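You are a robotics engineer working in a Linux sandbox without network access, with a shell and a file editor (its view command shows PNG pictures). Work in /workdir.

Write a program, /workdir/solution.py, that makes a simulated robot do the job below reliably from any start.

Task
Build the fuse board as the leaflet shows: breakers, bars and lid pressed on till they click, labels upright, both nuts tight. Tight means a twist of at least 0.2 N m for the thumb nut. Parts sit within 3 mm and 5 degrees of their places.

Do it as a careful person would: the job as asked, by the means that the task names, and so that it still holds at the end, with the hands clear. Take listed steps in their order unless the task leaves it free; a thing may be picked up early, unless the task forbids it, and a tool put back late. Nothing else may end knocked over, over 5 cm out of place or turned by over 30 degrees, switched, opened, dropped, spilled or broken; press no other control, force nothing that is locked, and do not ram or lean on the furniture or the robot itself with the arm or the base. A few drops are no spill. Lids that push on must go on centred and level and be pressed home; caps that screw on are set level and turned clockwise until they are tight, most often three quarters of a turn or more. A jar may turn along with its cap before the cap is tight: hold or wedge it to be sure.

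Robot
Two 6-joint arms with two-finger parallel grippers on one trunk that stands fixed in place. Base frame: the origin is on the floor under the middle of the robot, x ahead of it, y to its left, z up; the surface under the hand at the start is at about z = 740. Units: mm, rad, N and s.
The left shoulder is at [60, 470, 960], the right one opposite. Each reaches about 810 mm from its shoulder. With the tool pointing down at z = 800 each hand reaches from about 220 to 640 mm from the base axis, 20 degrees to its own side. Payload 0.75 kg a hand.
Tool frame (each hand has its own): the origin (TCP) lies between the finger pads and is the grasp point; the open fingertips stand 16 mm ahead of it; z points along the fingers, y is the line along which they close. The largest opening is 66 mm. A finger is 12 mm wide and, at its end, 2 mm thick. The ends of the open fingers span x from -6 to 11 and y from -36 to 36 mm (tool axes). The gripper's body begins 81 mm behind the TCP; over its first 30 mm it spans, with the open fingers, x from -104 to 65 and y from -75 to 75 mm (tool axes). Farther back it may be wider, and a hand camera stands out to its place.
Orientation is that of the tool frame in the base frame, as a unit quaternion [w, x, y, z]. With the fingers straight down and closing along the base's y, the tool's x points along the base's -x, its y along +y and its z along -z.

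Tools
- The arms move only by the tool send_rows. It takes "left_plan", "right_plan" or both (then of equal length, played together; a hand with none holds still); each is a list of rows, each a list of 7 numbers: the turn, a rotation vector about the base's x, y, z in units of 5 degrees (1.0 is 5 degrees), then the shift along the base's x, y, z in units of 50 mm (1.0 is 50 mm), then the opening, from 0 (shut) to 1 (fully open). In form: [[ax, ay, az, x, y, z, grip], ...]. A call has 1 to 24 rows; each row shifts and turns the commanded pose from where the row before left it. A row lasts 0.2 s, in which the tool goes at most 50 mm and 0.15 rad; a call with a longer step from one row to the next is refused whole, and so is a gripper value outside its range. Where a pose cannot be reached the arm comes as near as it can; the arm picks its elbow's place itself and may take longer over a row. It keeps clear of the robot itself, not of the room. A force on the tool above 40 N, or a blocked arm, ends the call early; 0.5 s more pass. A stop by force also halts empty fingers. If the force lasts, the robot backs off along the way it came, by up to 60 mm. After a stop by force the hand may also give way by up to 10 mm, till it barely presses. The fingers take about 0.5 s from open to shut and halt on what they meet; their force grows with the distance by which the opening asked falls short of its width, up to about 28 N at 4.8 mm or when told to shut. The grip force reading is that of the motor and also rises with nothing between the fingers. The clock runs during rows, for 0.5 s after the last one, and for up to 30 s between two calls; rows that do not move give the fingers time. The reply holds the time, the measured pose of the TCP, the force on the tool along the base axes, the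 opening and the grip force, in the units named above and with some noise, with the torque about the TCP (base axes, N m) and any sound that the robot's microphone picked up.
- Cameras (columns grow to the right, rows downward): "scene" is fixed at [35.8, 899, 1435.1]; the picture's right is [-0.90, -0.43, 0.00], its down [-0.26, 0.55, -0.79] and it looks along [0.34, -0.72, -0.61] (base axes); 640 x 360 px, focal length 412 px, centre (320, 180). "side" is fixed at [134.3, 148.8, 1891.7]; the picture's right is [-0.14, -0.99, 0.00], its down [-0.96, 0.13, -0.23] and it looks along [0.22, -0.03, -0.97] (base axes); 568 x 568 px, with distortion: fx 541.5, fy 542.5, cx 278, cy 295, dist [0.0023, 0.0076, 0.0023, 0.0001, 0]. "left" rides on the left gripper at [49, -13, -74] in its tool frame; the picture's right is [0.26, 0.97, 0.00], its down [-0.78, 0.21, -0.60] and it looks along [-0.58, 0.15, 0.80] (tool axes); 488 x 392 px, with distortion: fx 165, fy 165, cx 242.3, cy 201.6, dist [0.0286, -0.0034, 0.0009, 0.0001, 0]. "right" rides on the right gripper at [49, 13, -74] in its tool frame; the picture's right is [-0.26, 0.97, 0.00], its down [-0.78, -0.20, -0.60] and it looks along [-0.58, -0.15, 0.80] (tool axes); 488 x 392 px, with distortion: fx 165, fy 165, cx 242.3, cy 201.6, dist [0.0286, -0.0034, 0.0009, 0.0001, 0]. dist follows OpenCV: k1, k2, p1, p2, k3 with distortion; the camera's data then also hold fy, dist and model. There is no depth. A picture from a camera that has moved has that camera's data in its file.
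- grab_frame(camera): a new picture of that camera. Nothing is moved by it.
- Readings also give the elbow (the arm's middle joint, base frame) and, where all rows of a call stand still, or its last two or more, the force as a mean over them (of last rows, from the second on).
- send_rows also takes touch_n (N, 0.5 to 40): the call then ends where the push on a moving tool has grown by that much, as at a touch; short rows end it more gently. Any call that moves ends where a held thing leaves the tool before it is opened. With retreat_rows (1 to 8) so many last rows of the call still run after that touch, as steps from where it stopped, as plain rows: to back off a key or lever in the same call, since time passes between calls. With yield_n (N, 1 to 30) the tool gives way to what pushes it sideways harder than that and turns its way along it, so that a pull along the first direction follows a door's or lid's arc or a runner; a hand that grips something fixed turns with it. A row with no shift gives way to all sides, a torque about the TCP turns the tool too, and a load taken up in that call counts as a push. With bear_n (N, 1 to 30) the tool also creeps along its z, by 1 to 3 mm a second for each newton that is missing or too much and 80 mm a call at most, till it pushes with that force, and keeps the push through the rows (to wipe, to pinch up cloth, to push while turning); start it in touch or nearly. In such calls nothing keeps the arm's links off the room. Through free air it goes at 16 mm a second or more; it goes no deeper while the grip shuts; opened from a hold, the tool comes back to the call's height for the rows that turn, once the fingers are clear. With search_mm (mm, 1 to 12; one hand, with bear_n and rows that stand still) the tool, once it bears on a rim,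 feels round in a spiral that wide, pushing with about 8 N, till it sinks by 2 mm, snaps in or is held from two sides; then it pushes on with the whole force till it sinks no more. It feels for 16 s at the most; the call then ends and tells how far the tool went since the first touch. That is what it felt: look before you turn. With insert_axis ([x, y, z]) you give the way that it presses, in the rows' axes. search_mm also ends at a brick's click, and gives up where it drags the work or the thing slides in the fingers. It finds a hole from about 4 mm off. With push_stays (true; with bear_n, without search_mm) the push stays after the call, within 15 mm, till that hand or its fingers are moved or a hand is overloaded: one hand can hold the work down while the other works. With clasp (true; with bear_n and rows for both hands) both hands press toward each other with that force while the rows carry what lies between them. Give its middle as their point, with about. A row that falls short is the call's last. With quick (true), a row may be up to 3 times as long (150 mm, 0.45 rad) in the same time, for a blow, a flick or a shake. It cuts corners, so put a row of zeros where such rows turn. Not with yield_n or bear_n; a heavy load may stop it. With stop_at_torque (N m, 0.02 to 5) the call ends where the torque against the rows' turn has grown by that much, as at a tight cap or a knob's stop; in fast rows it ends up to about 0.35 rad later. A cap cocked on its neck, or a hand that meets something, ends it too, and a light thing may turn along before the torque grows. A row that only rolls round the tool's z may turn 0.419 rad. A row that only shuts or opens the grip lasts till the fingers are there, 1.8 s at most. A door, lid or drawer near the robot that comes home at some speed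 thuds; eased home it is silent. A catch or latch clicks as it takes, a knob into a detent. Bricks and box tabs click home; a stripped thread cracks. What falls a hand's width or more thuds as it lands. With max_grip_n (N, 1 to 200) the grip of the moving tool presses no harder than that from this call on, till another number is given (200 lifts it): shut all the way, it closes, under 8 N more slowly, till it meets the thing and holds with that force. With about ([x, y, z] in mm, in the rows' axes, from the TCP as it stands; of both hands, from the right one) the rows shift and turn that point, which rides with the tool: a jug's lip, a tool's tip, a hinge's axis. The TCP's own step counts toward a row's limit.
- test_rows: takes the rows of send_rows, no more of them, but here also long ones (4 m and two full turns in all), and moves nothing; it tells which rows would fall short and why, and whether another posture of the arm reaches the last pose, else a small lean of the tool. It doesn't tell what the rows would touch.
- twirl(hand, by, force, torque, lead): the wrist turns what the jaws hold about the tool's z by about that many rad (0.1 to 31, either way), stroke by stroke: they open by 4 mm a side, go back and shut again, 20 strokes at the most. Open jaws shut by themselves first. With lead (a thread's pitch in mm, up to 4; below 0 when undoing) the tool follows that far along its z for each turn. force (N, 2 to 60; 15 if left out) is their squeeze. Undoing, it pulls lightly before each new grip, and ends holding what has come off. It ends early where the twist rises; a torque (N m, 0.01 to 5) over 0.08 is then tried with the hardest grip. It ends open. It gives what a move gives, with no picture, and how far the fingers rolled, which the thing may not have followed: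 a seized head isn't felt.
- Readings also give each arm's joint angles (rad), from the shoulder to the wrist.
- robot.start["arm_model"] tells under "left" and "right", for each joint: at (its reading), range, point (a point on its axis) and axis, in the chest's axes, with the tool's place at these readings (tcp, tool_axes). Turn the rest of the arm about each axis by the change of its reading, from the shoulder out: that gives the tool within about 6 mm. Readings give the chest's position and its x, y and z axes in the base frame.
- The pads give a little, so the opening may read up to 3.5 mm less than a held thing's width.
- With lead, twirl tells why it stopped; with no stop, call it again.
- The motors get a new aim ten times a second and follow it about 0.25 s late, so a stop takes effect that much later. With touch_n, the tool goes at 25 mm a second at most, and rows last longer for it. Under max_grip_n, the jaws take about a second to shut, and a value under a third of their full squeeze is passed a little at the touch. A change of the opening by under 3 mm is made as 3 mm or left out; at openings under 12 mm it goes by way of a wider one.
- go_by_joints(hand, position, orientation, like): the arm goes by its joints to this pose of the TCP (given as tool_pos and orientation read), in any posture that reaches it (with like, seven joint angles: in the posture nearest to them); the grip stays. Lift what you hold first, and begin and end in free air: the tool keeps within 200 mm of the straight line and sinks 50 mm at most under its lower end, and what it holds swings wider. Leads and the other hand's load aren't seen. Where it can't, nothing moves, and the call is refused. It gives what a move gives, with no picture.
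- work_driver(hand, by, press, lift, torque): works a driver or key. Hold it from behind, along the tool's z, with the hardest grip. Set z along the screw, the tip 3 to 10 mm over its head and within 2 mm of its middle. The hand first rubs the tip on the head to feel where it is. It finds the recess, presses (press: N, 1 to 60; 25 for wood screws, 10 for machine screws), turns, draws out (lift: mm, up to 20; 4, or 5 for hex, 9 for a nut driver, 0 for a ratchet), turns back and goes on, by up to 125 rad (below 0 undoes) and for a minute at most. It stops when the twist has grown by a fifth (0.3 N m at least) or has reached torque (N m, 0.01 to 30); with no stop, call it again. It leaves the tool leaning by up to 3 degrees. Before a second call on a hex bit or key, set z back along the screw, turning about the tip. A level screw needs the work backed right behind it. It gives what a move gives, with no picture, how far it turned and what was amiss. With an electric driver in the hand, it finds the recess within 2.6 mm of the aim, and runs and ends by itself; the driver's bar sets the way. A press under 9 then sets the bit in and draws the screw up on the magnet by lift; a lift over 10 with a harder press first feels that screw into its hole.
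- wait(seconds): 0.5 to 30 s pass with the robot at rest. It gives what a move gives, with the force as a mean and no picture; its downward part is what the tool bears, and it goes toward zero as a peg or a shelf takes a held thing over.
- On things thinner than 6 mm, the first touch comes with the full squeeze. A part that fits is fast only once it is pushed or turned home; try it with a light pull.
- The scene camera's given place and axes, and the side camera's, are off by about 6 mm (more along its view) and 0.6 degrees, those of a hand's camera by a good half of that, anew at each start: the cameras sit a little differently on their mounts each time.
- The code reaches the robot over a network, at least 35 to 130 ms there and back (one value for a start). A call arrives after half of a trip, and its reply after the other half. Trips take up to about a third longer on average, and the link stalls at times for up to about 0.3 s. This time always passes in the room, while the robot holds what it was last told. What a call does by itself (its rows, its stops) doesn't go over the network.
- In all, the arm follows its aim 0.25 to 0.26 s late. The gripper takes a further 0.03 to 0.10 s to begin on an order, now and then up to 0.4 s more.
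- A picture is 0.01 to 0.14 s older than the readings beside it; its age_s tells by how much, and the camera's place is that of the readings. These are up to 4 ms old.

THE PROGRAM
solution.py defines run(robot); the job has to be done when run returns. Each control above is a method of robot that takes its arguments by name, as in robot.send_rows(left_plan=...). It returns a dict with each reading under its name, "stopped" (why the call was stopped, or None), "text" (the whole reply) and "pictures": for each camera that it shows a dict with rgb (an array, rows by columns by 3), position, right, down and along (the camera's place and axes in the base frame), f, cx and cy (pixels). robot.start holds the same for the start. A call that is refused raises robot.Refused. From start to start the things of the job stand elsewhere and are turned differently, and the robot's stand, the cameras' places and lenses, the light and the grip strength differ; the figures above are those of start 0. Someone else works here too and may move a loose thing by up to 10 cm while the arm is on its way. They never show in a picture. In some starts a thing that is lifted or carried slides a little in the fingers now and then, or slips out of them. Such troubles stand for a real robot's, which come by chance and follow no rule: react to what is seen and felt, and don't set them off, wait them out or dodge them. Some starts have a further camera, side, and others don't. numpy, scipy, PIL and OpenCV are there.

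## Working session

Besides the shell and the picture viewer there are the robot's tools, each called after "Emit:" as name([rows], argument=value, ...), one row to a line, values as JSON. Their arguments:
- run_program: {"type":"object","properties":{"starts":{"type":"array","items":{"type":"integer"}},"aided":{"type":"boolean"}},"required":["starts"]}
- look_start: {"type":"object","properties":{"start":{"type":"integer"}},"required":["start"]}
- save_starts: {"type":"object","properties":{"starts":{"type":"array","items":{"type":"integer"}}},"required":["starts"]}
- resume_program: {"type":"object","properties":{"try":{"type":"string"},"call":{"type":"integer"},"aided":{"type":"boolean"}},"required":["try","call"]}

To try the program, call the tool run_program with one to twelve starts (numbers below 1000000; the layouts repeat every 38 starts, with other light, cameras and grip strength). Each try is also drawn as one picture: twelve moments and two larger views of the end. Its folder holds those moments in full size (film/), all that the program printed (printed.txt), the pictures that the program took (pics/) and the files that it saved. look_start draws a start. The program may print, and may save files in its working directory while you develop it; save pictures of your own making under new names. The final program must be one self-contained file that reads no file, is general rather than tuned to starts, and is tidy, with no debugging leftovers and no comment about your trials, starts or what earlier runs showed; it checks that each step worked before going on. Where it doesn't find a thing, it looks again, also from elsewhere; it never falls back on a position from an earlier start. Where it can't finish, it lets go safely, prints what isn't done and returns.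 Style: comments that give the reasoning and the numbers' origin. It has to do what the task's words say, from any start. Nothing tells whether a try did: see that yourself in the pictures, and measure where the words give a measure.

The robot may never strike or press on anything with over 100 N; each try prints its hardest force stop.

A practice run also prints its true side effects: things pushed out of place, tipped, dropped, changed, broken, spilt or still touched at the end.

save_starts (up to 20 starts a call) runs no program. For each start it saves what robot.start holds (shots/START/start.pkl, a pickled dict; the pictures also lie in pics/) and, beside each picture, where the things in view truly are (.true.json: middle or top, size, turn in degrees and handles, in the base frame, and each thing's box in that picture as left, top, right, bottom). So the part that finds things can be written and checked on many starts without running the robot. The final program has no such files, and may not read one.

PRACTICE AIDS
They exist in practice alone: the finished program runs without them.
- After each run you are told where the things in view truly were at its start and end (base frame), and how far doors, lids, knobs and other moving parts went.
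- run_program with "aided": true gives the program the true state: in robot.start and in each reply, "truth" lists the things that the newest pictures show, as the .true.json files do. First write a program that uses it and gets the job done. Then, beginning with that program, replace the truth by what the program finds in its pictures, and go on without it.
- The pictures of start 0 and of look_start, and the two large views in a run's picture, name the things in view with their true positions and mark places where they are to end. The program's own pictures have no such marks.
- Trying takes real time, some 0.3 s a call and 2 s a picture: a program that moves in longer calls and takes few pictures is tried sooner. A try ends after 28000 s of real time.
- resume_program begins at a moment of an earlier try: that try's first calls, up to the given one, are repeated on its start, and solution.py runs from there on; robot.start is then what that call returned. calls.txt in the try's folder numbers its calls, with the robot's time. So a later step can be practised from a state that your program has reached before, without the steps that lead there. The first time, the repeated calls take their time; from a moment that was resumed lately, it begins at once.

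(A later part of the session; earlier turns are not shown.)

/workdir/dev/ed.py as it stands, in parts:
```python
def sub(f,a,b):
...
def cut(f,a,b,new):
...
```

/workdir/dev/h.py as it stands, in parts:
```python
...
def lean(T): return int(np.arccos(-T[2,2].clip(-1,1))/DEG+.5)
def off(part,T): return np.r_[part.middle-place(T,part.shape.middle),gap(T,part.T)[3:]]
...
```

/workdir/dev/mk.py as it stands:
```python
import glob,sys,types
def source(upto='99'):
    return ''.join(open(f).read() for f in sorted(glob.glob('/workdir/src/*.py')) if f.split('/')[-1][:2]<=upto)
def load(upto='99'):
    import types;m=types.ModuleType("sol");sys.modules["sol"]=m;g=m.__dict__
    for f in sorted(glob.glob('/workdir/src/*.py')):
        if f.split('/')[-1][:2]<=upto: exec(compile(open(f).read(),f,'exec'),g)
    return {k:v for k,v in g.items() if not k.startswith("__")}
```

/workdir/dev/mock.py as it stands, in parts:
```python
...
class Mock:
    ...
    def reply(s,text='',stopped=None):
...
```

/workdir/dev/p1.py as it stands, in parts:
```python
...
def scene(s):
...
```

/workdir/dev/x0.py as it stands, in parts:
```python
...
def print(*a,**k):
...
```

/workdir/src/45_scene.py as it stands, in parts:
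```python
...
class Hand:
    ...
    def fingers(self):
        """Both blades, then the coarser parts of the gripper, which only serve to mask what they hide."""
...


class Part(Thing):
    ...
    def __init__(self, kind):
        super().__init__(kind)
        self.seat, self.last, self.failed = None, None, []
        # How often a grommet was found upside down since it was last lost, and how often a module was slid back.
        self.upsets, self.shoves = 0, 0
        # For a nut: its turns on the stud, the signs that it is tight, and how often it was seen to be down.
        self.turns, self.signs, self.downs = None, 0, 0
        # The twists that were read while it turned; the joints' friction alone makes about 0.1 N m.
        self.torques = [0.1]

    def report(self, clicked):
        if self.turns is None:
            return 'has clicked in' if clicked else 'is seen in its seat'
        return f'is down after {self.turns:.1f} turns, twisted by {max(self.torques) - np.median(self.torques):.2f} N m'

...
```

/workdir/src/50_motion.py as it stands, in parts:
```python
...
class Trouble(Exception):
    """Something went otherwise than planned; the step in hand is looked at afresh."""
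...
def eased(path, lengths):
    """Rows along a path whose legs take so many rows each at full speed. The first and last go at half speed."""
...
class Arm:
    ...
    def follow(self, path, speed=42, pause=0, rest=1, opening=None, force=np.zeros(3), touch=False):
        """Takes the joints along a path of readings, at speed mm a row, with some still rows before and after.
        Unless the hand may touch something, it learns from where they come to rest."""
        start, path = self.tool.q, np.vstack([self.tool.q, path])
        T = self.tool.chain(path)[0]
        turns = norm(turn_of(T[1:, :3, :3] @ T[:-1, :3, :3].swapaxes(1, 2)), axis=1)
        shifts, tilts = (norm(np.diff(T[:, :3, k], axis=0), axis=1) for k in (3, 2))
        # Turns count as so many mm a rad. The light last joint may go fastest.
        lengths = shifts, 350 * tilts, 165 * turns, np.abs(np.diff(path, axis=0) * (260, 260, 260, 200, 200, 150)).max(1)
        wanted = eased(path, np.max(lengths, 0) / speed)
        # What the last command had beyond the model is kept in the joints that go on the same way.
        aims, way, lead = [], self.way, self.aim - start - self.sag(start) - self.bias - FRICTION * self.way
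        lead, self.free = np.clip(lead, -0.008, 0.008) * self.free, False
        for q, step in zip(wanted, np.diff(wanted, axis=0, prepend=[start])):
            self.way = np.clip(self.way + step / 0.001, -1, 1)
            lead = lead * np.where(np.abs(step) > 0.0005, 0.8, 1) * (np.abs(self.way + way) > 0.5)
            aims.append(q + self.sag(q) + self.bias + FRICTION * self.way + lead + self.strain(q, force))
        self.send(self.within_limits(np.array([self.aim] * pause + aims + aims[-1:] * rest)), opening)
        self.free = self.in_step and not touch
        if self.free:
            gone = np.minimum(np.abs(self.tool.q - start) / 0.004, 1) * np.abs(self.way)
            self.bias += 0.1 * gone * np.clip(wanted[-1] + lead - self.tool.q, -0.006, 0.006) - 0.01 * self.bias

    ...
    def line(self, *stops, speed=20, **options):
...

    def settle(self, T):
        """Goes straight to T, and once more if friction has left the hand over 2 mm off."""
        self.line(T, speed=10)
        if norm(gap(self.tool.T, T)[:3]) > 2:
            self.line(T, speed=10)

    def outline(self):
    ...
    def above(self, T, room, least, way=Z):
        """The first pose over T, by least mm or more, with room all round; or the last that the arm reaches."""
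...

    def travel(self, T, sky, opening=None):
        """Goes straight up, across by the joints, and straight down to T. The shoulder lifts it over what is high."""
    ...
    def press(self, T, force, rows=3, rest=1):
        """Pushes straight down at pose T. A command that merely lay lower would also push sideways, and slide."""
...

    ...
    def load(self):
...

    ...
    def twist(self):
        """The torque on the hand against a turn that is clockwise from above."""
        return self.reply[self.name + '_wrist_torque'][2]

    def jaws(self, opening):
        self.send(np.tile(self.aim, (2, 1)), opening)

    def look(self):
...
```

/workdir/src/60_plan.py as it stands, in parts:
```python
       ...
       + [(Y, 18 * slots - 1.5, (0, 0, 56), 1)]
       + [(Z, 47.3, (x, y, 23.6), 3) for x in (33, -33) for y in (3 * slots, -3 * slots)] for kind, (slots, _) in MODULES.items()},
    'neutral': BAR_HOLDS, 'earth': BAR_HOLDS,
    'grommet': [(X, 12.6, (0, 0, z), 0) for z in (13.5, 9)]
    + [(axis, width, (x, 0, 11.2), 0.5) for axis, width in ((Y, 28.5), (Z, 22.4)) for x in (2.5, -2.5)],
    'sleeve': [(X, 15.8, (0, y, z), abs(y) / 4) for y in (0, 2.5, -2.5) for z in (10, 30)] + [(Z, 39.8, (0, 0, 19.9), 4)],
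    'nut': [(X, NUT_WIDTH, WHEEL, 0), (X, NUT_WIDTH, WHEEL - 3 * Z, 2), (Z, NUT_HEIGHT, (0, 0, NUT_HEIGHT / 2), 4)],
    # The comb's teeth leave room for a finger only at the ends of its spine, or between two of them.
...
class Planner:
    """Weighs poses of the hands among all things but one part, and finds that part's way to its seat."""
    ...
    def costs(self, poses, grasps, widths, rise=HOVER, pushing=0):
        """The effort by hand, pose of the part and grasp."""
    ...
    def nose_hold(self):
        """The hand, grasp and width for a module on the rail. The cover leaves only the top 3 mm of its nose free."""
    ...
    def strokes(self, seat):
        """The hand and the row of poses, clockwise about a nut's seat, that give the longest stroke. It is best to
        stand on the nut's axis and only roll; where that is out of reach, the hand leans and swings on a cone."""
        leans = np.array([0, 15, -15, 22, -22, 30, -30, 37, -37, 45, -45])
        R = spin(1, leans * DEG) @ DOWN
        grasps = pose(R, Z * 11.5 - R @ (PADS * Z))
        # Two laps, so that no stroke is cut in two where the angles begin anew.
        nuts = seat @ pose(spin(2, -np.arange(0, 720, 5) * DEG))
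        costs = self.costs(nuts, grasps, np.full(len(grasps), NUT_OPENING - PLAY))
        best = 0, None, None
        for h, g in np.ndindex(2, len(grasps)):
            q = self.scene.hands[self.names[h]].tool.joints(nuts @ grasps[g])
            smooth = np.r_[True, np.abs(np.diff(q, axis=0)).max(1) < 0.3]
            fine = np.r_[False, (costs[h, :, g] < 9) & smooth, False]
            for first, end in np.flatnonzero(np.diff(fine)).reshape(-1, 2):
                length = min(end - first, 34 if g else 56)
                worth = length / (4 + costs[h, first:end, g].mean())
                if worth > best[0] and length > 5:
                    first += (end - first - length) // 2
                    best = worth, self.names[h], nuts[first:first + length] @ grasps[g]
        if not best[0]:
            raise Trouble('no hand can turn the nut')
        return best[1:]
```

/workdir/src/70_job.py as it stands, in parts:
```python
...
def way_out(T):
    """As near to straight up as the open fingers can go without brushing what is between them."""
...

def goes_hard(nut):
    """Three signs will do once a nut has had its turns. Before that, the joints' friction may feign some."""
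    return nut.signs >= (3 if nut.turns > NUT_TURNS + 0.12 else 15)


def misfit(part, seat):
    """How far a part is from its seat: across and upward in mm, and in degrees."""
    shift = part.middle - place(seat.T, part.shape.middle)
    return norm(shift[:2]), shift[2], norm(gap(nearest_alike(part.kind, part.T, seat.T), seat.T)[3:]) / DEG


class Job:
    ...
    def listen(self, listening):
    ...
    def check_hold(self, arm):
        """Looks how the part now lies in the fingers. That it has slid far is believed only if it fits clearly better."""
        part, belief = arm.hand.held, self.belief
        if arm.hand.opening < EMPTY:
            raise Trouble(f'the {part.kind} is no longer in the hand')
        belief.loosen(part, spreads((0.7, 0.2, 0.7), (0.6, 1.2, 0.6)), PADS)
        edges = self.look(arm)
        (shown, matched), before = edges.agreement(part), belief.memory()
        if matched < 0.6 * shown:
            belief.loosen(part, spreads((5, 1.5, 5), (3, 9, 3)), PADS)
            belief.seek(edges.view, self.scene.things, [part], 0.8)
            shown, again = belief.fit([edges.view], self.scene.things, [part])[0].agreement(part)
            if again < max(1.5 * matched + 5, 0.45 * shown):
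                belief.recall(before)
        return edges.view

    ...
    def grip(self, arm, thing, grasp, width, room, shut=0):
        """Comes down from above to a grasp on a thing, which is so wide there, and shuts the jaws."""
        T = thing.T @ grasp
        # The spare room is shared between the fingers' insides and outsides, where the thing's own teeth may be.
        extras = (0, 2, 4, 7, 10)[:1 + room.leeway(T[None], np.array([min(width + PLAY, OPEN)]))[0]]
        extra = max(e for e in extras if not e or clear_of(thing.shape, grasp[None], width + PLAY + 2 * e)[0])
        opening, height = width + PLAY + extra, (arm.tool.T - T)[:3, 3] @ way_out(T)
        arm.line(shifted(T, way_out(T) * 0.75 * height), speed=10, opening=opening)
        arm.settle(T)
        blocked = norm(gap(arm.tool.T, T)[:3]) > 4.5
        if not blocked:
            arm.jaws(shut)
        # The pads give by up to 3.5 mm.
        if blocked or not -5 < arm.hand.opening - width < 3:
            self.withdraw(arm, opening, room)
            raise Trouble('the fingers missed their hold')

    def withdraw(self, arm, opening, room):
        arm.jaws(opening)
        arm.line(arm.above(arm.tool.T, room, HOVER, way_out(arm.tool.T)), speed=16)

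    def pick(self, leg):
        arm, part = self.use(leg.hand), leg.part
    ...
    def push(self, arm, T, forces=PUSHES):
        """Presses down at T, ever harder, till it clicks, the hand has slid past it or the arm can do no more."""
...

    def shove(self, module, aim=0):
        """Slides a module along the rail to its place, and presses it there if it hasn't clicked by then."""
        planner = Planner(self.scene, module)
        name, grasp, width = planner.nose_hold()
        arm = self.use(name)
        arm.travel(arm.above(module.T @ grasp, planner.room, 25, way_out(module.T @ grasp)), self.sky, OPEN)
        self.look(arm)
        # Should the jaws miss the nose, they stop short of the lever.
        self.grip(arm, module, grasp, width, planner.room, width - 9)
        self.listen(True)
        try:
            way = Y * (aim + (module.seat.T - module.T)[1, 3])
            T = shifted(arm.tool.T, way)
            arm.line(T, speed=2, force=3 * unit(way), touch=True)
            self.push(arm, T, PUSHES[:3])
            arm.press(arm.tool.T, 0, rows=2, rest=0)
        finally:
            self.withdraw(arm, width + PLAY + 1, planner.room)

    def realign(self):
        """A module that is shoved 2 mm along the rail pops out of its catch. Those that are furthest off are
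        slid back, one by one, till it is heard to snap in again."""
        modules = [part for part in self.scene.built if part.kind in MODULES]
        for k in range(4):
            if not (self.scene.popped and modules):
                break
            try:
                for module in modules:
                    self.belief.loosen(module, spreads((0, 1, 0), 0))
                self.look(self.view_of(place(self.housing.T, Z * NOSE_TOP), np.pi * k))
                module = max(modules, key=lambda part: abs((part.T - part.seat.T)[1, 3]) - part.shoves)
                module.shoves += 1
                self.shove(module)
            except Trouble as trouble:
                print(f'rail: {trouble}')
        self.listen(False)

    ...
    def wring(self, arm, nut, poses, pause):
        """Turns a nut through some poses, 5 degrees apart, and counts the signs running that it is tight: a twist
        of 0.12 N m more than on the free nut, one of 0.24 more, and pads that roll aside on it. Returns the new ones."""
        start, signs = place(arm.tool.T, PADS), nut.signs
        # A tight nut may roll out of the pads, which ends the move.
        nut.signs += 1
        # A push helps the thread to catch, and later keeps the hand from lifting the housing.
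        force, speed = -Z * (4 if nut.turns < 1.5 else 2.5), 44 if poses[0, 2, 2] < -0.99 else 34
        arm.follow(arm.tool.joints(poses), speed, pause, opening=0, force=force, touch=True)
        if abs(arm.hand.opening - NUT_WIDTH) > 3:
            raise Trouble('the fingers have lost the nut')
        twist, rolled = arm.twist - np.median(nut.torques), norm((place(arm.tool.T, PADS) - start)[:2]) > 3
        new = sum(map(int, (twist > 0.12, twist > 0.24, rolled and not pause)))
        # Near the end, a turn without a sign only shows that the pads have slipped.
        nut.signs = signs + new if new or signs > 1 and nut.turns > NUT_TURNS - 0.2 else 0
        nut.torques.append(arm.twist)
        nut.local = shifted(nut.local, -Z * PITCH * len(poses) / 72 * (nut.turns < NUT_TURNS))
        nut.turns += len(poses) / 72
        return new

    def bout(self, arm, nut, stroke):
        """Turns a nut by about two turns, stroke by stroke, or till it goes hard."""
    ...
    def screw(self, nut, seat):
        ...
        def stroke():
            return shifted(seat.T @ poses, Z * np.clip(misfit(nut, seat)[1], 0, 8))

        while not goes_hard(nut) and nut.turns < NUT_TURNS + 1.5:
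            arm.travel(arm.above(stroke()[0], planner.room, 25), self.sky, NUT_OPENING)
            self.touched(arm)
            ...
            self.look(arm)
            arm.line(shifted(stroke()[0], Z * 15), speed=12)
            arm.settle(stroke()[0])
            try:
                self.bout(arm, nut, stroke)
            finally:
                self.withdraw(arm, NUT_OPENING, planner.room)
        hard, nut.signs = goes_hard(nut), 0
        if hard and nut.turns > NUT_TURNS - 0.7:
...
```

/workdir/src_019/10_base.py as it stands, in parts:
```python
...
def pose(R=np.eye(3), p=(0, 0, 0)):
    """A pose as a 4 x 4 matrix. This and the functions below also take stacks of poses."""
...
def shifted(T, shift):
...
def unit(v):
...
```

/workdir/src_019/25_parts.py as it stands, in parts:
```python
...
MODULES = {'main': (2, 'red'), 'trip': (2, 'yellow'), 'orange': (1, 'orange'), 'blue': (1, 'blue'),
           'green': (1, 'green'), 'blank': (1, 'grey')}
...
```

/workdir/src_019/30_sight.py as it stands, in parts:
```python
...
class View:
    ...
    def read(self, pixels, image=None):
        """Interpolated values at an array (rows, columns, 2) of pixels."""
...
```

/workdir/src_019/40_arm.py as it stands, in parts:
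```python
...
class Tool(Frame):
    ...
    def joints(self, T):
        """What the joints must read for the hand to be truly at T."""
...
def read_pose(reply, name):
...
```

```bash
cd /workdir; cat src/10_base.py src/40_arm.py; cat dev/h.py | head -120
```

```text
import collections
import contextlib
import functools
import itertools
import re

import cv2
import numpy as np
from scipy.spatial import ConvexHull
from scipy.spatial.transform import Rotation

X, Y, Z = np.eye(3)
DEG = np.pi / 180
norm = np.linalg.norm
dice = np.random.default_rng(0)


# ---------------------------------------------------------------- poses

def rot(vector):
    """Matrix of a rotation vector, or matrices of several."""
    vector = np.asarray(vector, float)
    return cv2.Rodrigues(vector)[0] if vector.ndim == 1 else Rotation.from_rotvec(vector).as_matrix()


def turn_of(R):
    """Rotation vector of a matrix, or of the matrix in a pose."""
    return Rotation.from_matrix(R[..., :3, :3]).as_rotvec()


def pose(R=np.eye(3), p=(0, 0, 0)):
    """A pose as a 4 x 4 matrix. This and the functions below also take stacks of poses."""
    T = np.zeros(np.broadcast_shapes(np.shape(R)[:-2], np.shape(p)[:-1]) + (4, 4))
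    T[..., :3, :3], T[..., :3, 3], T[..., 3, 3] = R, p, 1
    return T


def inv(T):
    R = T[..., :3, :3].swapaxes(-1, -2)
    return pose(R, -(R @ T[..., :3, 3:])[..., 0])


def place(T, points):
    """Points carried by a pose."""
    shift = T[:3, 3] if T.ndim == 2 else T[:, None, :3, 3] if np.ndim(points) > 1 else T[:, :3, 3]
    return points @ T[..., :3, :3].swapaxes(-1, -2) + shift


def nudged(T, step):
    """A pose shifted by step[:3] and turned about its own origin by step[3:], in the outer frame's axes."""
    return pose(rot(step[..., 3:]) @ T[..., :3, :3], T[..., :3, 3] + step[..., :3])


def shifted(T, shift):
    return pose(T[..., :3, :3], T[..., :3, 3] + shift)


def gap(A, B):
    """The step that nudges A into B."""
    return np.r_[B[:3, 3] - A[:3, 3], turn_of(B[:3, :3] @ A[:3, :3].T)]


def unit(v):
    return v / np.maximum(norm(v, axis=-1, keepdims=True), 1e-9)


def dot(a, b):
    return np.einsum('...i,...i', a, b)


def spreads(shift, degrees):
    """Six standard deviations of a pose, from one or three in mm and one or three in degrees."""
    return np.r_[np.broadcast_to(shift, 3), np.broadcast_to(degrees, 3) * DEG]


def climb(score, starts, spread, rounds, keep=12, brood=40, settle=lambda poses: poses):
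    """Random search for the poses that score best: the leaders breed in ever smaller steps. Best first."""
    poses, marks = starts, score(starts)
    for k in range(rounds):
        leaders = np.argsort(-marks)[:keep]
        parents = np.repeat(poses[leaders], brood, 0)
        young = settle(nudged(parents, dice.normal(size=(len(parents), 6)) * spread * 0.65 ** k))
        poses, marks = np.vstack([poses[leaders], young]), np.r_[marks[leaders], score(young)]
    return poses[np.argsort(-marks)]
# ---------------------------------------------------------------- the arms

# Links (mm) as robot.start["arm_model"] gives them: the elbow is 300 along and 60 off the upper arm.
SHOULDER, ELBOW, FOREARM, HAND = np.array([60, 470, 960.]), np.array([60, 0, 300.]), 300, 199.7
TOOL_AXES = np.array([[0, 0, 1.], [0, 1, 0], [-1, 0, 0]])
# The joints' ranges less a margin. The elbow is straight at 0.2 rad and the wrist at 0, where neither steers.
LOWEST = np.array([-1.2, -1.6, 0.42, -2.2, 0.22, -2.95])
HIGHEST = np.array([1.9, 1.19, 2.75, 2.2, 2.1, 2.95])
OPEN = 66
# The middle of what the pads hold, in the tool's frame: near the fingertips, which meet first.
PADS, FINGERTIP = np.array([2, 0, 10.]), np.array([2.6, 0, 15.75])
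# Beyond its lasting offset, a joint lies about this far (rad) off its reading: an encoder's step.
WANDER = 0.0015


def spin(axis, angle):
    """Matrices of turns about x, y or z (0, 1, 2)."""
    R = np.zeros(np.shape(angle) + (3, 3))
    a, b = (axis + 1) % 3, (axis + 2) % 3
    R[..., axis, axis] = 1
    R[..., a, a] = R[..., b, b] = np.cos(angle)
    R[..., b, a] = np.sin(angle)
    R[..., a, b] = -R[..., b, a]
    return R


class Tool(Frame):
    """The true pose of a hand. Each joint lies off its reading by a lasting offset and by a smaller part, its
    wander, which changes as the arm moves; the pictures correct both."""

    def __init__(self, side, base):
        self.side, self.parent = side, base
        self.shoulder = SHOULDER * (1, -side, 1)
        self.q, self.offset, self.wander = np.zeros((3, 6))
        self.known = None, None

    def chain(self, q):
        """The tool's pose in the base frame at joint angles q, the joints' axes and a point on each."""
        s, q = self.side, np.moveaxis(q, -1, 0)
        swivel = spin(2, s * q[0])
        upper = swivel @ spin(1, q[1])
        fore = upper @ spin(1, q[2] - np.pi / 2)
        rolled = fore @ spin(0, s * q[3])
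        hand = rolled @ spin(1, q[4])
        elbow = self.shoulder + upper @ ELBOW
        wrist = elbow + fore[..., 0] * FOREARM
        T = pose(hand @ spin(0, s * q[5]) @ TOOL_AXES, wrist + hand[..., 0] * HAND)
        axes = s * swivel[..., 2], swivel[..., 1], swivel[..., 1], s * fore[..., 0], rolled[..., 1], s * hand[..., 0]
        return T, axes, (self.shoulder, self.shoulder, elbow, wrist, wrist, wrist)

    def solve(self, T):
        """Joint angles, elbow up, for poses in the base frame. Out of reach the elbow comes out straight."""
        s, upper = self.side, norm(ELBOW)
        wrist = T[..., :3, 3] - HAND * T[..., :3, 2] - self.shoulder
        far, yaw = norm(wrist, axis=-1), np.arctan2(wrist[..., 1], wrist[..., 0])
        rise = np.arcsin(wrist[..., 2] / far)
        near_angle = np.arccos(np.clip((upper ** 2 + far ** 2 - FOREARM ** 2) / (2 * upper * far), -1, 1))
        far_angle = np.arccos(np.clip((FOREARM ** 2 + far ** 2 - upper ** 2) / (2 * FOREARM * far), -1, 1))
        lean, pitch = np.pi / 2 - rise - near_angle - np.arctan2(ELBOW[0], ELBOW[2]), far_angle - rise
        M = (spin(2, yaw) @ spin(1, pitch)).swapaxes(-1, -2) @ T[..., :3, :3] @ TOOL_AXES.T
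        return np.stack([s * yaw, lean, pitch + np.pi / 2 - lean, s * np.arctan2(M[..., 1, 0], -M[..., 2, 0]),
                         np.arccos(np.clip(M[..., 0, 0], -1, 1)), s * np.arctan2(M[..., 0, 1], M[..., 0, 2])], -1)

    @property
    def local(self):
        q = self.q + self.offset + self.wander
        if self.known[0] != q.tobytes():
            self.known = q.tobytes(), self.chain(q)
        return self.known[1][0]

    def correct(self, step):
        self.offset, self.wander = self.offset + step[:6], self.wander + step[6:]

    @property
    def mean(self):
        return self.offset, self.wander

    @mean.setter
    def mean(self, value):
        self.offset, self.wander = value

    def twists(self):
        _, axes, points = self.chain(self.q + self.offset + self.wander)
        axes = np.array(axes) @ self.parent.T[:3, :3].T
        return np.tile(np.c_[np.cross(place(self.parent.T, np.array(points)), axes), axes].T, 2)

    def at(self, q):
        """Where the hand truly is when its joints read q."""
        return self.parent.T @ self.chain(q + self.offset + self.wander)[0]

    def joints(self, T):
        """What the joints must read for the hand to be truly at T."""
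        return self.solve(inv(self.parent.T) @ T) - self.offset - self.wander

    def margin(self, q):
        """How far, in rad, readings q are from the nearest limit; below zero they are beyond it."""
        true = q + self.offset + self.wander
        # A nearly straight wrist has to roll far for a small move, so its margin counts half.
        return np.minimum((np.minimum(q, true) - LOWEST) * (1, 1, 1, 1, 0.5, 1), HIGHEST - q).min(-1)

    def slack(self, T, rise=0):
        """The margin at many poses and straight above them, where it may be a little less; and a cost for pushing
        there. The commands for a push lie further out, where a stretched elbow or shoulder has no range left."""
        wrists = T[:, :3, 3] - HAND * T[:, :3, 2] - place(self.parent.T, self.shoulder)
        (slack, weak), near = np.full((2, len(T)), -1.0), norm(wrists, axis=1) < norm(ELBOW) + FOREARM + 10
        low, high = self.joints(T[near]), self.joints(shifted(T[near], Z * rise))
        slack[near] = np.minimum(self.margin(low), self.margin(high) + 0.05) - (np.abs(high - low).max(1) > 1.2)
        weak[near] = 12 * np.maximum(1.05 - low[:, 2], 0) + 40 * np.maximum(low[:, 1] - 1.12, 0)
        return slack, weak


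def read_pose(reply, name):
    w, x, y, z = reply[name + '_orientation']
    return pose(Rotation.from_quat([x, y, z, w]).as_matrix(), reply[name + '_tool_pos'])


def read_joints(reply, name):
    """The six joints that move; the third of the seven readings is a dummy."""
    return np.delete(np.array(reply[name + '_joint angles'], float), 2)
"dev harness: logs, overlays, watchdog, saved states"
import sys,os,time,pickle,signal,traceback,builtins,json;sys.path[:0]=['/workdir/dev','/workdir']
import mk,vw,ov;globals().update(mk.load());sol=sys.modules['sol']
np.set_printoptions(precision=1,suppress=True,linewidth=220)
OUT=None;T0=time.time();R=None;J=None
def log(*a):
    global OUT
    OUT=OUT or open('out.txt','w');builtins.print('%4d'%R.n,*a,file=OUT,flush=True)
def say(*a): log('!!',*a);builtins.print(R.n,*a)
sol.print=say
class Logged:
    def __init__(s,robot,n=0): s.r=robot;s.start=robot.start;s.Refused=robot.Refused;s.log=[];s.n=n;s.pics=0;s.wait_s=0;s.t=0
    def __getattr__(s,name):
        f=getattr(s.r,name)
        def call(**kw):
            t=time.time();r=f(**kw);s.wait_s+=time.time()-t;s.n+=1;s.t=r.get('t',s.t);s.pics+=name=='grab_frame'
            s.log.append((s.n,name,kw,{k:v for k,v in r.items() if k not in('text','pictures')},{}))
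            if name=='grab_frame':
                p=dict(r['pictures'][kw['camera']]);p['rgb']=cv2.imencode('.png',p['rgb'])[1];s.log[-1][4]['pic']=p
            s.log[-1][4]['text']=[l for l in r.get('text','').split('\n') if not l.startswith(('t:','left_','right_','chest'))];extra=[l[:130] for l in r.get('text','').split('\n') if l and not l.startswith(('t:','left_','right_','chest','left joints allow','right joints allow','stops so far'))]
            if name!='grab_frame' and extra: log('   >>',extra)
            return r
        return call
def wrap(cls,name):
    def deco(f):
        old=getattr(cls,name);setattr(cls,name,lambda *a,**k:f(old,*a,**k))
    return deco
def d6(g): return '%s%s'%(g[:3],g[3:]/DEG)
def lean(T): return int(np.arccos(-T[2,2].clip(-1,1))/DEG+.5)
def off(part,T): return np.r_[part.middle-place(T,part.shape.middle),gap(T,part.T)[3:]]
CTX={'seat':None};SPOT=[]
@wrap(Arm,'send')
def _(old,s,aims,*a,**k):
    q0,a0=s.tool.q.copy(),s.aim.copy()
    try: old(s,aims,*a,**k)
    finally:
        if R.log: R.log[-1][4].update(arm=s.name,q0=q0,a0=a0,aims=aims,q=s.tool.q.copy(),way=s.way.copy(),bias=s.bias.copy(),held=s.hand.held and s.hand.held.kind,step=s.in_step)
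@wrap(Arm,'follow')
def _(old,s,path,*a,**k):
    old(s,path,*a,**k);R.log[-1][4].update(wanted=path[-1],by=sys._getframe(2).f_code.co_name)
    if k.get('opening')==0 and k.get('touch'): log('    twist %.2f'%J.in_hand.turns,'F',np.array(s.reply[s.name+'_contact_force']),'%d deg'%(5*len(path)),'lean',lean(s.tool.T),'err',-gap(s.tool.T,s.tool.at(path[-1]))[:3],'Mz %.2f'%s.twist,'signs',J.in_hand.signs-1,s.hand.opening)
    elif 'force' in k: log('    pull',k['force'],'F',np.array(s.reply[s.name+'_contact_force']),s.hand.opening,'mat',inv(J.scene.base.T)[:3,3],'yaw %.1f'%(-turn_of(J.scene.base.T)[2]/DEG),'housing',d6(gap(np.eye(4),J.housing.T)))
def where(s):
    p=s.hand.held
    return ' part '+d6(off(p,CTX['seat'].T)) if p and CTX['seat'] else ''
@wrap(Arm,'line')
def _(old,s,*stops,**k):
    old(s,*stops,**k);log('    line err',-gap(s.tool.T,stops[-1])[:3],where(s))
@wrap(Arm,'press')
def _(old,s,T,force,**k):
    old(s,T,force,**k)
    if force: log('    press',force,'F',s.reply[s.name+'_contact_force'],'z %.1f'%s.tool.T[2,3],where(s))
@wrap(Arm,'look')
def _(old,s):
    p=J.in_hand;T=p.T if p and p.local is not None else None;H=s.tool.T;e=old(s);txt=''
    if T is not None:
        a=e.agreement(p);txt='%s %d/%d moved %s'%(p.kind,a[1],a[0],d6(off(p,T)))
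    log('   look',s.name[0],'fixed %.2f'%s.scene.share(e),'hand',gap(H,s.tool.T)[:3],txt,where(s))
    os.makedirs('ov',exist_ok=True);cv2.imwrite('ov/%04d.jpg'%R.n,ov.overlay(e.view,e,2)[...,::-1],[1,88]);return e
@wrap(Job,'pick')
def _(old,s,leg):
    log(' pick',leg.part.kind,leg.hand,'cost %.0f'%leg.cost,'at',leg.part.middle,'tilt',180-lean(leg.start),'w %.0f'%leg.width,'pad',place(leg.grasp,PADS),'lean',lean(leg.start@leg.grasp),'>',lean(leg.goal@leg.grasp),'to',leg.goal[:3,3],leg.last)
    r=old(s,leg);log('    holds',r[0].hand.opening,r[0].reply[r[0].name+'_grasp_force']);return r
@wrap(Job,'insert')
def _(old,s,arm,seat,room):
    CTX['seat']=seat
    try: old(s,arm,seat,room);log('  inserted',s.clicked)
    finally: CTX['seat']=None
@wrap(Job,'check_hold')
def _(old,s,arm):
    p=arm.hand.held;f=Belief.recall;k=[];g=Belief.seek;L=[]
    def recall(*a): k.append('r');L.append(p.local);return f(*a)
    def seek(*a,**kw): k.append('s');return g(*a,**kw)
    Belief.recall,Belief.seek=recall,seek
    L0=p.local;os.makedirs('hold',exist_ok=True);pickle.dump((s.scene,arm.name),open('hold/%d.pkl'%(R.n+1),'wb'))
    try: v=old(s,arm)
    finally: Belief.recall,Belief.seek=f,g
    d=lambda A,B:d6(gap(A@pose(p=place(inv(L0),PADS)),B@pose(p=place(inv(L0),PADS))))
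    log('    hold',d(L0,p.local),'WIDE'+where(arm) if k and k[-1]=='s' else 'refused '+d(L0,L[-1]) if k else '','shade %.2f'%groove_shade(v,p) if p.kind=='grommet' else '');return v
for name in('put','thumb','screw','recover','make_room','seek','revisit'):
    def f(old,s,*a,name=name,**k): log(' ',name);return old(s,*a,**k)
    wrap(Job,name)(f)
@wrap(Job,'lies_in')
def _(old,s,arm,part,seat):
    r=old(s,arm,part,seat);log('  lies_in',r,d6(off(part,seat.T)));return r
@wrap(Search,'take')
def _(old,s,part,poses,least):
    f=Search.fit;keep=[]
    def fit(b,p,T): r=f(b,p,T);keep.append((r,p.T,T));return r
    Search.fit=fit
    try: r=old(s,part,poses,least)
    finally: Search.fit=f
    if len(s.evidence)<5:
        sh,T,T0=max(keep,key=lambda k:k[0]);t=Thing(part.kind,T);j=s.judge(t)
        log('    take',part.kind,r,t.middle,'share %.2f of %d'%(sh,len(keep)),'tilt',180-lean(T),'gain %d/%d'%(j[0],j[1]),d6(off(t,T0)))
    return r
@wrap(Scene,'register')
def _(old,s,view,sought):
    B,H=s.base.T,s.housing.T;r=old(s,view,sought)
    if s.surveyed: log('    register',len(sought),s.mat in sought,'%.2f'%r,d6(gap(B,s.base.T)),d6(gap(H,s.housing.T)))
    return r
@wrap(Arm,'sync')
def _(old,s):
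    T=s.tool.T;old(s);log('    sync',s.name[0],gap(T,s.tool.T)[:3])
@wrap(Job,'survey')
def _(old,s):
    old(s);log('base',s.scene.base.T[:3,3],' | '.join('%s %s t%d'%(p.kind,p.middle.round().astype(int).tolist(),180-lean(p.T)) if p.local is not None else p.kind+' LOST' for p in s.scene.parts))
    pickle.dump([(p.kind,p.local) for p in s.scene.parts]+[('base',s.scene.base.local)],open('found.pkl','wb'))
    lost=[p.kind for p in s.scene.parts if p.local is None]
    if lost: say('lost after survey',lost)
@wrap(Job,'slide')
def _(old,s,handle,goal):
    log('== slide',handle.kind,s.way_to(goal),'t %.0f'%R.t,[(p.kind,p.middle) for p in s.scene.beside_mat])
    try: old(s,handle,goal)
    finally: log('  slid, left',s.way_to(goal),'yaw %.1f'%(-turn_of(s.scene.base.T)[2]/DEG),'housing',d6(gap(np.eye(4),s.housing.T)),'table',d6(gap(np.eye(4),s.scene.table.T)))
def state(s):
    keep=s.robot;s.robot=None
    for a in s.arms.values(): a.robot=None
    try: os.makedirs('st',exist_ok=True);pickle.dump(s,open('st/%d.pkl'%R.n,'wb'))
    finally:
```

```bash
cd /workdir; cp -r src src_020; cat > /tmp/e1.py <<'E'
import sys;sys.path[:0]=['/workdir/dev']
from ed import *
cut('50_motion','''        """The torque on the hand against a turn that is clockwise from above."""''','''    def jaws''','''        """The torque on the hand against a turn that is clockwise from above. It is reckoned from the part about
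        the tool's own z, which only the last joint bears: the other joints have far more friction."""
        along = read_pose(self.reply, self.name)[:3, 2]
        return along @ self.reply[self.name + '_wrist_torque'] / along[2]

''')
sub('50_motion','''        lengths = shifts, 350 * tilts, 165 * turns, np.abs(np.diff(path, axis=0) * (260, 260, 260, 200, 200, 150)).max(1)
        wanted = eased(path, np.max(lengths, 0) / speed)''','''        swings = np.abs(np.diff(path, axis=0) * (260, 260, 260, 200, 200, 150)).max(1)
        wanted = eased(path, np.max([shifts, 350 * tilts, 165 * turns, swings], 0) / speed)''')
sub('50_motion','''        """Goes straight to T, and once more if friction has left the hand over 2 mm off."""
        self.line(T, speed=10)
        if norm(gap(self.tool.T, T)[:3]) > 2:
            self.line(T, speed=10)
''','''        """Goes straight to T, and once more if friction has left the hand over 2 mm off. Returns how far off it is."""
        self.line(T, speed=10)
        if norm(gap(self.tool.T, T)[:3]) > 2:
            self.line(T, speed=10)
        return norm(gap(self.tool.T, T)[:3])
''')
sub('70_job','''        arm.settle(T)
        blocked = norm(gap(arm.tool.T, T)[:3]) > 4.5
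''','''        blocked = arm.settle(T) > 4.5
''')
sub('70_job','''    def withdraw(self, arm, opening, room):
        arm.jaws(opening)
''','''    def withdraw(self, arm, opening, room):
        """Jaws that have shut on nothing stay shut: opened in a hole, they would wedge themselves and lift it."""
        if arm.hand.opening > EMPTY:
            arm.jaws(opening)
''')
sub('45_scene','''        # The twists that were read while it turned; the joints' friction alone makes about 0.1 N m.
        self.torques = [0.1]
''','''        # The twists that were read while it turned; the wrist's friction alone makes about 0.03 N m.
        self.torques = [0.03]

    @property
    def twist(self):
        """The hardest of the last twists on a nut, less what was read while it ran free."""
        return max(self.torques[-8:]) - np.median(self.torques)
''')
sub('45_scene',"twisted by {max(self.torques) - np.median(self.torques):.2f} N m'","twisted by {self.twist:.2f} N m'")
cut('70_job','def goes_hard','def misfit','''def goes_hard(nut):
    """Three signs will do once a nut has had its turns and a twist well over the 0.2 N m that are asked for.
    Before that, the joints' friction may feign some."""
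    return nut.signs >= (15 if nut.turns < NUT_TURNS + 0.12 else 3 if nut.twist > 0.25 else 7)


''')
cut('70_job','    def shove','    def realign','''    def shove(self, module):
        """Slides a module along the rail toward its place, and presses it there if it hasn't clicked by then.
        One that is latched after all only tilts, so it is moved by 2.5 mm at most."""
        planner = Planner(self.scene, module)
        name, grasp, width = planner.nose_hold()
        arm = self.use(name)
        arm.travel(arm.above(module.T @ grasp, planner.room, 25, way_out(module.T @ grasp)), self.sky, OPEN)
        self.look(arm)
        # Should the jaws miss the nose, they stop short of the lever.
        self.grip(arm, module, grasp, width, planner.room, width - 9)
        self.listen(True)
        try:
            way = Y * np.clip((module.seat.T - module.T)[1, 3], -2.5, 2.5)
            T = shifted(arm.tool.T, way)
            arm.line(T, speed=2, force=3 * unit(way), touch=True)
            self.push(arm, T, PUSHES[:3])
            arm.press(arm.tool.T, 0, rows=2, rest=0)
        finally:
            self.withdraw(arm, width + PLAY + 1, planner.room)

''')
sub('70_job','''        modules = [part for part in self.scene.built if part.kind in MODULES]
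        for k in range(4):
            if not''','''        for k in range(4):
            modules = [part for part in self.scene.built if part.kind in MODULES and part.shoves < 2]
            if not''')
sub('70_job','''            arm.line(shifted(stroke()[0], Z * 15), speed=12)
            arm.settle(stroke()[0])
            try:
                self.bout(arm, nut, stroke)
''','''            arm.line(shifted(stroke()[0], Z * 15), speed=12)
            try:
                if min(itertools.takewhile(lambda _: True, [arm.settle(stroke()[0])])) > 5:
                    arm.in_step = False
                    raise Trouble('the hand has not come down to the nut')
                self.bout(arm, nut, stroke)
''')
sub('70_job','''                if min(itertools.takewhile(lambda _: True, [arm.settle(stroke()[0])])) > 5:
''','''                if all(arm.settle(stroke()[0]) > 5 for _ in range(2)):
''')
sub('70_job','''        """Looks how the part now lies in the fingers. That it has slid far is believed only if it fits clearly better."""''','''        """Looks how the part lies in the fingers. That it has slid far is believed only if it fits clearly better."""''')
sub('70_job','''        of 0.12 N m more than on the free nut, one of 0.24 more, and pads that roll aside on it. Returns the new ones."""''','''        of 0.12 N m more than on the free nut, one of 0.24 more, and pads that roll aside. Returns the new ones."""''')
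sub('60_plan','''       + [(Z, 47.3, (x, y, 23.6), 3) for x in (33, -33) for y in (3 * slots, -3 * slots)] for kind, (slots, _) in MODULES.items()},''','''       + [(Z, 47.3, (x, y, 23.6), 3) for x in (33, -33) for y in (3 * slots, -3 * slots)]
       for kind, (slots, _) in MODULES.items()},''')
sub('60_plan','''    'sleeve': [(X, 15.8, (0, y, z), abs(y) / 4) for y in (0, 2.5, -2.5) for z in (10, 30)] + [(Z, 39.8, (0, 0, 19.9), 4)],''','''    'sleeve': [(X, 15.8, (0, y, z), abs(y) / 4) for y in (0, 2.5, -2.5) for z in (10, 30)]
    + [(Z, 39.8, (0, 0, 19.9), 4)],''')
sub('60_plan','''            fine = np.r_[False, (costs[h, :, g] < 9) & smooth, False]
''','''            # With the elbow nearly straight, the hand may come to rest a centimetre off.
            fine = np.r_[False, (costs[h, :, g] < 9) & smooth & (q[:, 2] > 0.6), False]
''')
E
./py /tmp/e1.py; awk 'length>120{print FILENAME": "FNR": "length}' src/*; sed -n 1,60p dev/mock.py; grep -n "SEATS" -A12 src/25_parts.py | tail -40; sed -n 120,200p dev/h.py
```

```text
"kinematic mock: python mock.py layout [faults]"
import sys,os;sys.path.insert(0,'/workdir/dev')
from h import *
import h,lib0
class Mock:
    class Refused(Exception): pass
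    def __init__(s,n,faults):
        s.S=Scene(lib0.load(n));F=pickle.load(open(f'/workdir/dev/found{n}.pkl','rb'));s.S.base.local=F[-1][1];s.faults=faults;s.rng=np.random.default_rng(n)
        for p,(k,T) in zip(s.S.parts,F): p.local,p.parent=T,s.S.bench;p.home=False;p.turn=0
        st=lib0.load(n);s.cam=st['pictures'];s.t=0;s.haul=None;s.arm={};s.drawn={k:hd.mount.local for k,hd in s.S.hands.items()}
        for k,hd in s.S.hands.items():
            a=s.arm[k]=Arm(type('r',(),{'start':st}),s.S,k);a.tool.offset=s.rng.normal(0,.015,6)
        s.start={**s.reply(),'pictures':{k:s.pic(k) for k in s.arm}}
    def reply(s,text='',stopped=None):
        r=dict(t=s.t,text=text,stopped=stopped)
        for k,a in s.arm.items(): T=a.tool.chain(a.tool.q)[0];r.update({k+'_tool_pos':T[:3,3],k+'_orientation':np.roll(Rotation.from_matrix(T[:3,:3]).as_quat(),1),k+'_joint angles':np.insert(a.tool.q,2,0),k+'_opening':a.hand.opening,k+'_contact_force':[0,0,0],k+'_wrist_torque':[0,0,.3*(a.hand.held is not None and a.hand.held.turn>=6.2*6.28)],k+'_grasp_force':0})
        return r
    def pic(s,k):
        hd=s.arm[k].hand;p=dict(s.cam[k]);C=hd.tool.chain(hd.tool.q)[0]@s.drawn[k]
        p.update(position=C[:3,3],right=C[:3,0],down=C[:3,1],along=C[:3,2]);v=View(p,hd.mount,np.ones(3),hd.fingers())
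        p['rgb']=(cv2.GaussianBlur(v.render(s.S.things,1)[3].astype(np.float32),(0,0),.6)+s.rng.normal(0,1,(392,488,3))).clip(0,255).astype(np.uint8);return p
    def grab_frame(s,camera): return {**s.reply(),'pictures':{camera:s.pic(camera)}}
    def go_by_joints(s,hand,position,orientation,like):
        a=s.arm[hand];a.aim=np.delete(like,2);s.step(a);return s.reply()
    def seat_of(s,p):
        for k,T in SEATS:
            if k==p.kind and norm((p.middle-place(T,p.shape.middle))[:2])<(8 if k=='nut' else 3): return T
    def step(s,a):
        c=a.aim-a.sag(a.tool.q);before=a.tool.T;a.tool.q=np.clip(a.tool.q,c-FRICTION,c+FRICTION);p=a.hand.held;pen=0
        if s.haul is not None: a.tool.q=a.tool.joints(shifted(a.tool.T,Z*(s.haul-place(a.tool.T,PADS))[2]));return
        if p is None and a.hand.opening<3:
            for o in s.S.loose:
                if s.seat_of(o) is not None and norm((o.middle-place(a.tool.T,FINGERTIP))[:2])<12: p=o;pen=place(o.T,(0,0,NOSE_TOP if o.kind in MODULES else 2*o.shape.middle[2]))[2]-place(a.tool.T,FINGERTIP)[2]
        elif p:
            T=s.seat_of(p);low=place(p.T,p.shape.hull)[:,2].min()
            floor=-8 if T is None else T[2,3]+(max(7.7-1.2*p.turn/6.28,0) if p.kind=='nut' else 3*(FITS[p.kind].clicks and not p.home))
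            pen=floor-low
            if T is None and low<0 and place(before@p.local,p.shape.hull)[:,2].min()>-1: pen=-low
            if T is not None and p.kind=='nut' and pen>-1: p.turn-=gap(before,a.tool.T)[5]
            p.turn=min(p.turn,6.2*6.28)
        if pen>0:
            T=shifted(a.tool.T,Z*pen)
            if getattr(s,'touch',0) or pen>3:
                T=pose(T[:3,:3],np.r_[place(before,PADS)[:2]-(T[:3,:3]@PADS)[:2],T[2,3]]) if p.kind=='nut' else before
            a.tool.q=a.tool.joints(T)
            if pen>12 and FITS[p.kind].clicks and not p.home and s.seat_of(p) is not None: p.home=True;s.text='heard: snap';a.tool.q=a.tool.joints(shifted(a.tool.T,-Z*3))
        s.touch=pen>0
    def drop(s,a,wild=False):
        p=a.hand.held;T=s.seat_of(p);p.local,p.parent,a.hand.held=p.T,s.S.bench,None
        if wild: p.local=pose(rot(s.rng.normal(size=3)),(-170,s.rng.uniform(-300,300),20));T=None
        if T is None or p.T[2,3]>T[2,3]+12: p.local=Relief(s.S.fixed).settle(p.shape,RESTS[p.kind]+MISHAPS[p.kind]+SET_DOWN.get(p.kind,[])+(ON_BACK+ON_SIDE if p.kind in('grommet','nut','sleeve') else []),p.T[None])[0]
        else: p.local=pose(rot(Z*gap(np.eye(4),p.T)[5]),np.r_[T[:2,3],p.T[2,3] if p.kind=='nut' else T[2,3]])
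    def send_rows(s,left_plan=None,right_plan=None,**k):
        a=s.arm['left' if left_plan else 'right'];s.text,s.stop='',None;rows=np.array(left_plan or right_plan)
        assert len(rows)<25 and norm(rows[:,3:6],axis=1).max()<=1 and norm(rows[:,:3],axis=1).max()*5*DEG<=(.45 if k.get('quick') else .15) and 0<=rows[:,6].min()<=rows[:,6].max()<=1
        for r in rows:
            a.aim=a.tool.solve(nudged(a.tool.chain(a.aim)[0],np.r_[r[3:6]*50,r[:3]*5*DEG]));s.step(a);s.t+=.2;want=r[6]*66
            if a.hand.held and want>a.hand.opening: s.drop(a)
            if not a.hand.held and want<a.hand.opening:
                for p in s.S.loose:
123:SEATS = [*[('grommet', pose(p=(NOTCH_X, y, SILL - 3))) for y in NOTCHES],
124-         *[(kind, pose(p=(SOCKET_X, y, FLOOR))) for kind, y in zip(('neutral', 'earth'), SOCKETS)],
125-         ('main', slot(1, 2)), ('trip', slot(3, 2)), ('orange', slot(5)), ('blue', slot(6)), ('blue', slot(7)),
126-         ('green', slot(8)), ('green', slot(9)), ('blank', slot(10)), ('comb', pose(p=(TROUGH_X, 0, TROUGH_FLOOR))),
127-         *[('sleeve', pose(p=(0, y, BOSS_TOP))) for y in STUDS], ('cover', pose(p=(0, 0, WALL_TOP))),
128-         *[('nut', pose(p=(0, y, WALL_TOP + COVER_TOP))) for y in STUDS], ('lid', pose(p=(0, 0, WALL_TOP + COVER_TOP)))]
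    finally:
        s.robot=keep
        for a in s.arms.values(): a.robot=s.robot
ONLY=set();START=int(os.getcwd().split('start')[-1]) if 'start' in os.getcwd() else -1;STOP=[None];TRY=[0];MOST=[99]
class Skip(Exception): pass
@wrap(Job,'advance')
def _(old,s,*a):
    TRY[0]+=1
    if TRY[0]>MOST[0]: raise Skip()
    return old(s,*a)
@wrap(Job,'mount')
def _(old,s,kind,seat):
    if any(p.seat is not None and np.allclose(p.seat.local[:3,3],seat.local[:3,3]) and p.kind==kind for p in s.scene.parts): return True
    if ONLY and kind not in ONLY: return True
    if kind==STOP[0]: return False
    state(s);log('==',kind,'t %.0f wall %.0f wait %.0f pics %d'%(R.t,time.time()-T0,R.wait_s,R.pics));TRY[0]=0
    try: return old(s,kind,seat)
    except Skip:
        say('SKIPPED',kind);s.recover();p=s.in_hand
        if p and p.local is not None and misfit(p,seat)[0]<6: p.local,p.parent,p.seat=seat.local,s.housing,seat
        return True
def alarm(*a): raise KeyboardInterrupt('watchdog')
def main(robot,limit=3300,resume=None,body=None):
    global R,J
    R=Logged(robot);signal.signal(signal.SIGALRM,alarm);signal.alarm(limit)
    try:
        if resume:
            R.n=int(os.path.basename(resume)[:-4]);J=pickle.load(open(resume,'rb'));J.robot=R;J.survey=lambda:None
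            for a in J.arms.values(): a.robot=R
            Job.survey=lambda s:None;del J.survey
        else: J=Job(R)
        (body or Job.build)(J)
    except BaseException: say(traceback.format_exc()[-900:])
    finally:
        signal.alarm(0);pickle.dump(R.log,open('log.pkl','wb'));say('end t %.0f wall %.0f wait %.0f pics %d'%(R.t,time.time()-T0,R.wait_s,R.pics))
```

```bash
cd /workdir; cat > /tmp/t11.py <<'E'
import sys,glob,re;sys.path[:0]=['/workdir/dev']
import h;from h import *
errs=[]
for f in sorted(glob.glob('/workdir/runs/01[89]*/out.txt')+glob.glob('/workdir/runs/020*/out.txt')):
    L=open(f).read().split('\n');e=[]
    for i,l in enumerate(L[1:],1):
        if 'twist' in l and 'line err' in L[i-1]:
            v=np.array(re.findall(r'-?\d+\.\d*',L[i-1].split('err')[1]),float)[:3];e.append(round(float(norm(v)),1))
    print(f.split('/')[-2],e)
d=glob.glob('/workdir/runs/019*')[0]
for f in sorted(glob.glob('/workdir/runs/019_start208/st/*.pkl'),key=lambda s:int(s.split('/')[-1][:-4]))[-3:-2]:
    J=pickle.load(open(f,'rb'));S=J.scene;print(f,[p.kind for p in S.built][-3:])
    nut=[p for p in S.parts if p.kind=='nut'][0]
    rng=np.random.default_rng(1)
    for p in S.loose: p.local=None
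    for x,y in((530,0),(548,15),(530,100),(545,85),(530,150),(545,150),(530,200),(545,200)):
        out=[]
        for k in range(3):
            S.base.local=pose(p=(-x,-y,-748))
            for hd in S.hands.values(): hd.tool.offset=rng.normal(0,.03,6)
            for kind,T in SEATS:
                if kind=='nut':
                    try:
                        n,P=Planner(S,nut).strokes(S.housing.T@T);q=S.hands[n].tool.joints(P);out.append('%s l%d n%d e%.2f'%(n[0],lean(P[0]),len(P),q[:,2].min()))
                    except Trouble as t: out.append('FAIL')
        print(x,y,out)
E
./py /tmp/t11.py
```

```text
018_start200 [1.3, 0.8, 1.0, 1.8, 1.9, 1.9, 1.7]
018_start201 [2.1, 1.6, 0.9, 2.4, 1.0, 1.5, 2.0]
018_start202 [1.6, 0.7, 1.4, 1.5, 0.9, 0.9, 1.0]
018_start203 [0.9, 0.7, 0.7, 0.8, 3.4, 1.9]
018_start204 [1.3, 1.9, 1.7, 1.6, 5.2, 0.9, 4.6]
018_start205 []
018_start206 []
018_start207 [1.4, 1.0, 0.7, 0.9, 0.6, 1.6, 2.9, 1.4, 1.2, 1.0]
019_start208 [0.9, 0.2, 0.6, 1.1, 3.6, 1.8, 1.5, 0.6, 2.0]
019_start209 [1.1, 0.5, 0.7, 1.2, 7.5, 2.0, 1.3, 0.9, 4.2]
019_start210 [1.6, 0.8, 1.9, 1.0, 1.5, 2.0, 1.6, 1.2, 1.6]
019_start211 [0.7, 0.7, 0.6, 1.8, 2.4, 1.9, 6.5, 0.3, 4.7]
019_start212 [1.4, 0.6, 0.5, 1.0, 15.1, 5.4, 4.6, 1.4, 1.0, 1.4]
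019_start213 [2.1, 1.6, 1.2, 2.1, 2.3, 6.5, 5.6, 5.4, 10.6]
019_start214 [1.8, 1.0, 1.3, 1.2]
019_start215 [0.7, 0.6, 1.2, 6.4, 5.2, 1.6, 1.8, 2.3]
020_start304 [0.8, 0.8, 1.2, 0.7, 0.6, 1.0, 16.2, 5.0, 1.2, 16.4, 4.9, 10.6, 6.1]
020_start305 [1.0, 1.3, 0.9, 2.0, 0.7, 1.3, 1.3, 1.3, 1.2, 1.7, 0.5, 0.7, 2.1]
020_start307 [1.4, 0.5, 1.7, 0.9, 1.1, 1.0, 2.3, 1.3, 3.9, 0.4, 1.9, 7.3]
020_start309 [0.9, 1.9, 0.8, 1.4, 6.4, 1.8, 0.6, 0.2, 1.0, 1.7, 1.6, 1.8, 3.0]
/workdir/runs/019_start208/st/554.pkl ['sleeve', 'sleeve', 'cover']
530 0 ['l l0 n56 e0.67', 'r l0 n56 e0.66', 'l l0 n56 e0.70', 'r l0 n56 e0.67', 'l l0 n56 e0.69', 'r l0 n56 e0.68']
548 15 ['l l15 n34 e0.64', 'r l15 n28 e0.60', 'l l15 n34 e0.64', 'r l22 n29 e0.62', 'l l0 n56 e0.62', 'r l15 n28 e0.65']
530 100 ['l l0 n56 e1.17', 'r l30 n21 e0.62', 'l l0 n56 e1.19', 'r l30 n21 e0.64', 'l l0 n56 e1.22', 'r l30 n21 e0.60']
545 85 ['l l0 n56 e1.04', 'r l37 n24 e0.61', 'l l0 n56 e1.09', 'r l30 n22 e0.60', 'l l0 n56 e1.03', 'r l30 n22 e0.61']
530 150 ['l l0 n56 e1.32', 'l l30 n22 e0.67', 'l l0 n56 e1.38', 'l l30 n23 e0.64', 'l l0 n56 e1.32', 'l l30 n22 e0.66']
545 150 ['l l0 n56 e1.25', 'l l30 n20 e0.66', 'l l0 n56 e1.22', 'l l30 n20 e0.63', 'l l0 n56 e1.26', 'l l30 n20 e0.67']
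530 200 ['l l0 n56 e1.43', 'l l22 n29 e0.64', 'l l0 n56 e1.40', 'l l22 n29 e0.62', 'l l0 n56 e1.41', 'l l22 n29 e0.62']
545 200 ['l l0 n56 e1.31', 'l l22 n25 e0.61', 'l l0 n56 e1.33', 'l l22 n25 e0.63', 'l l0 n56 e1.38', 'l l22 n26 e0.62']
```

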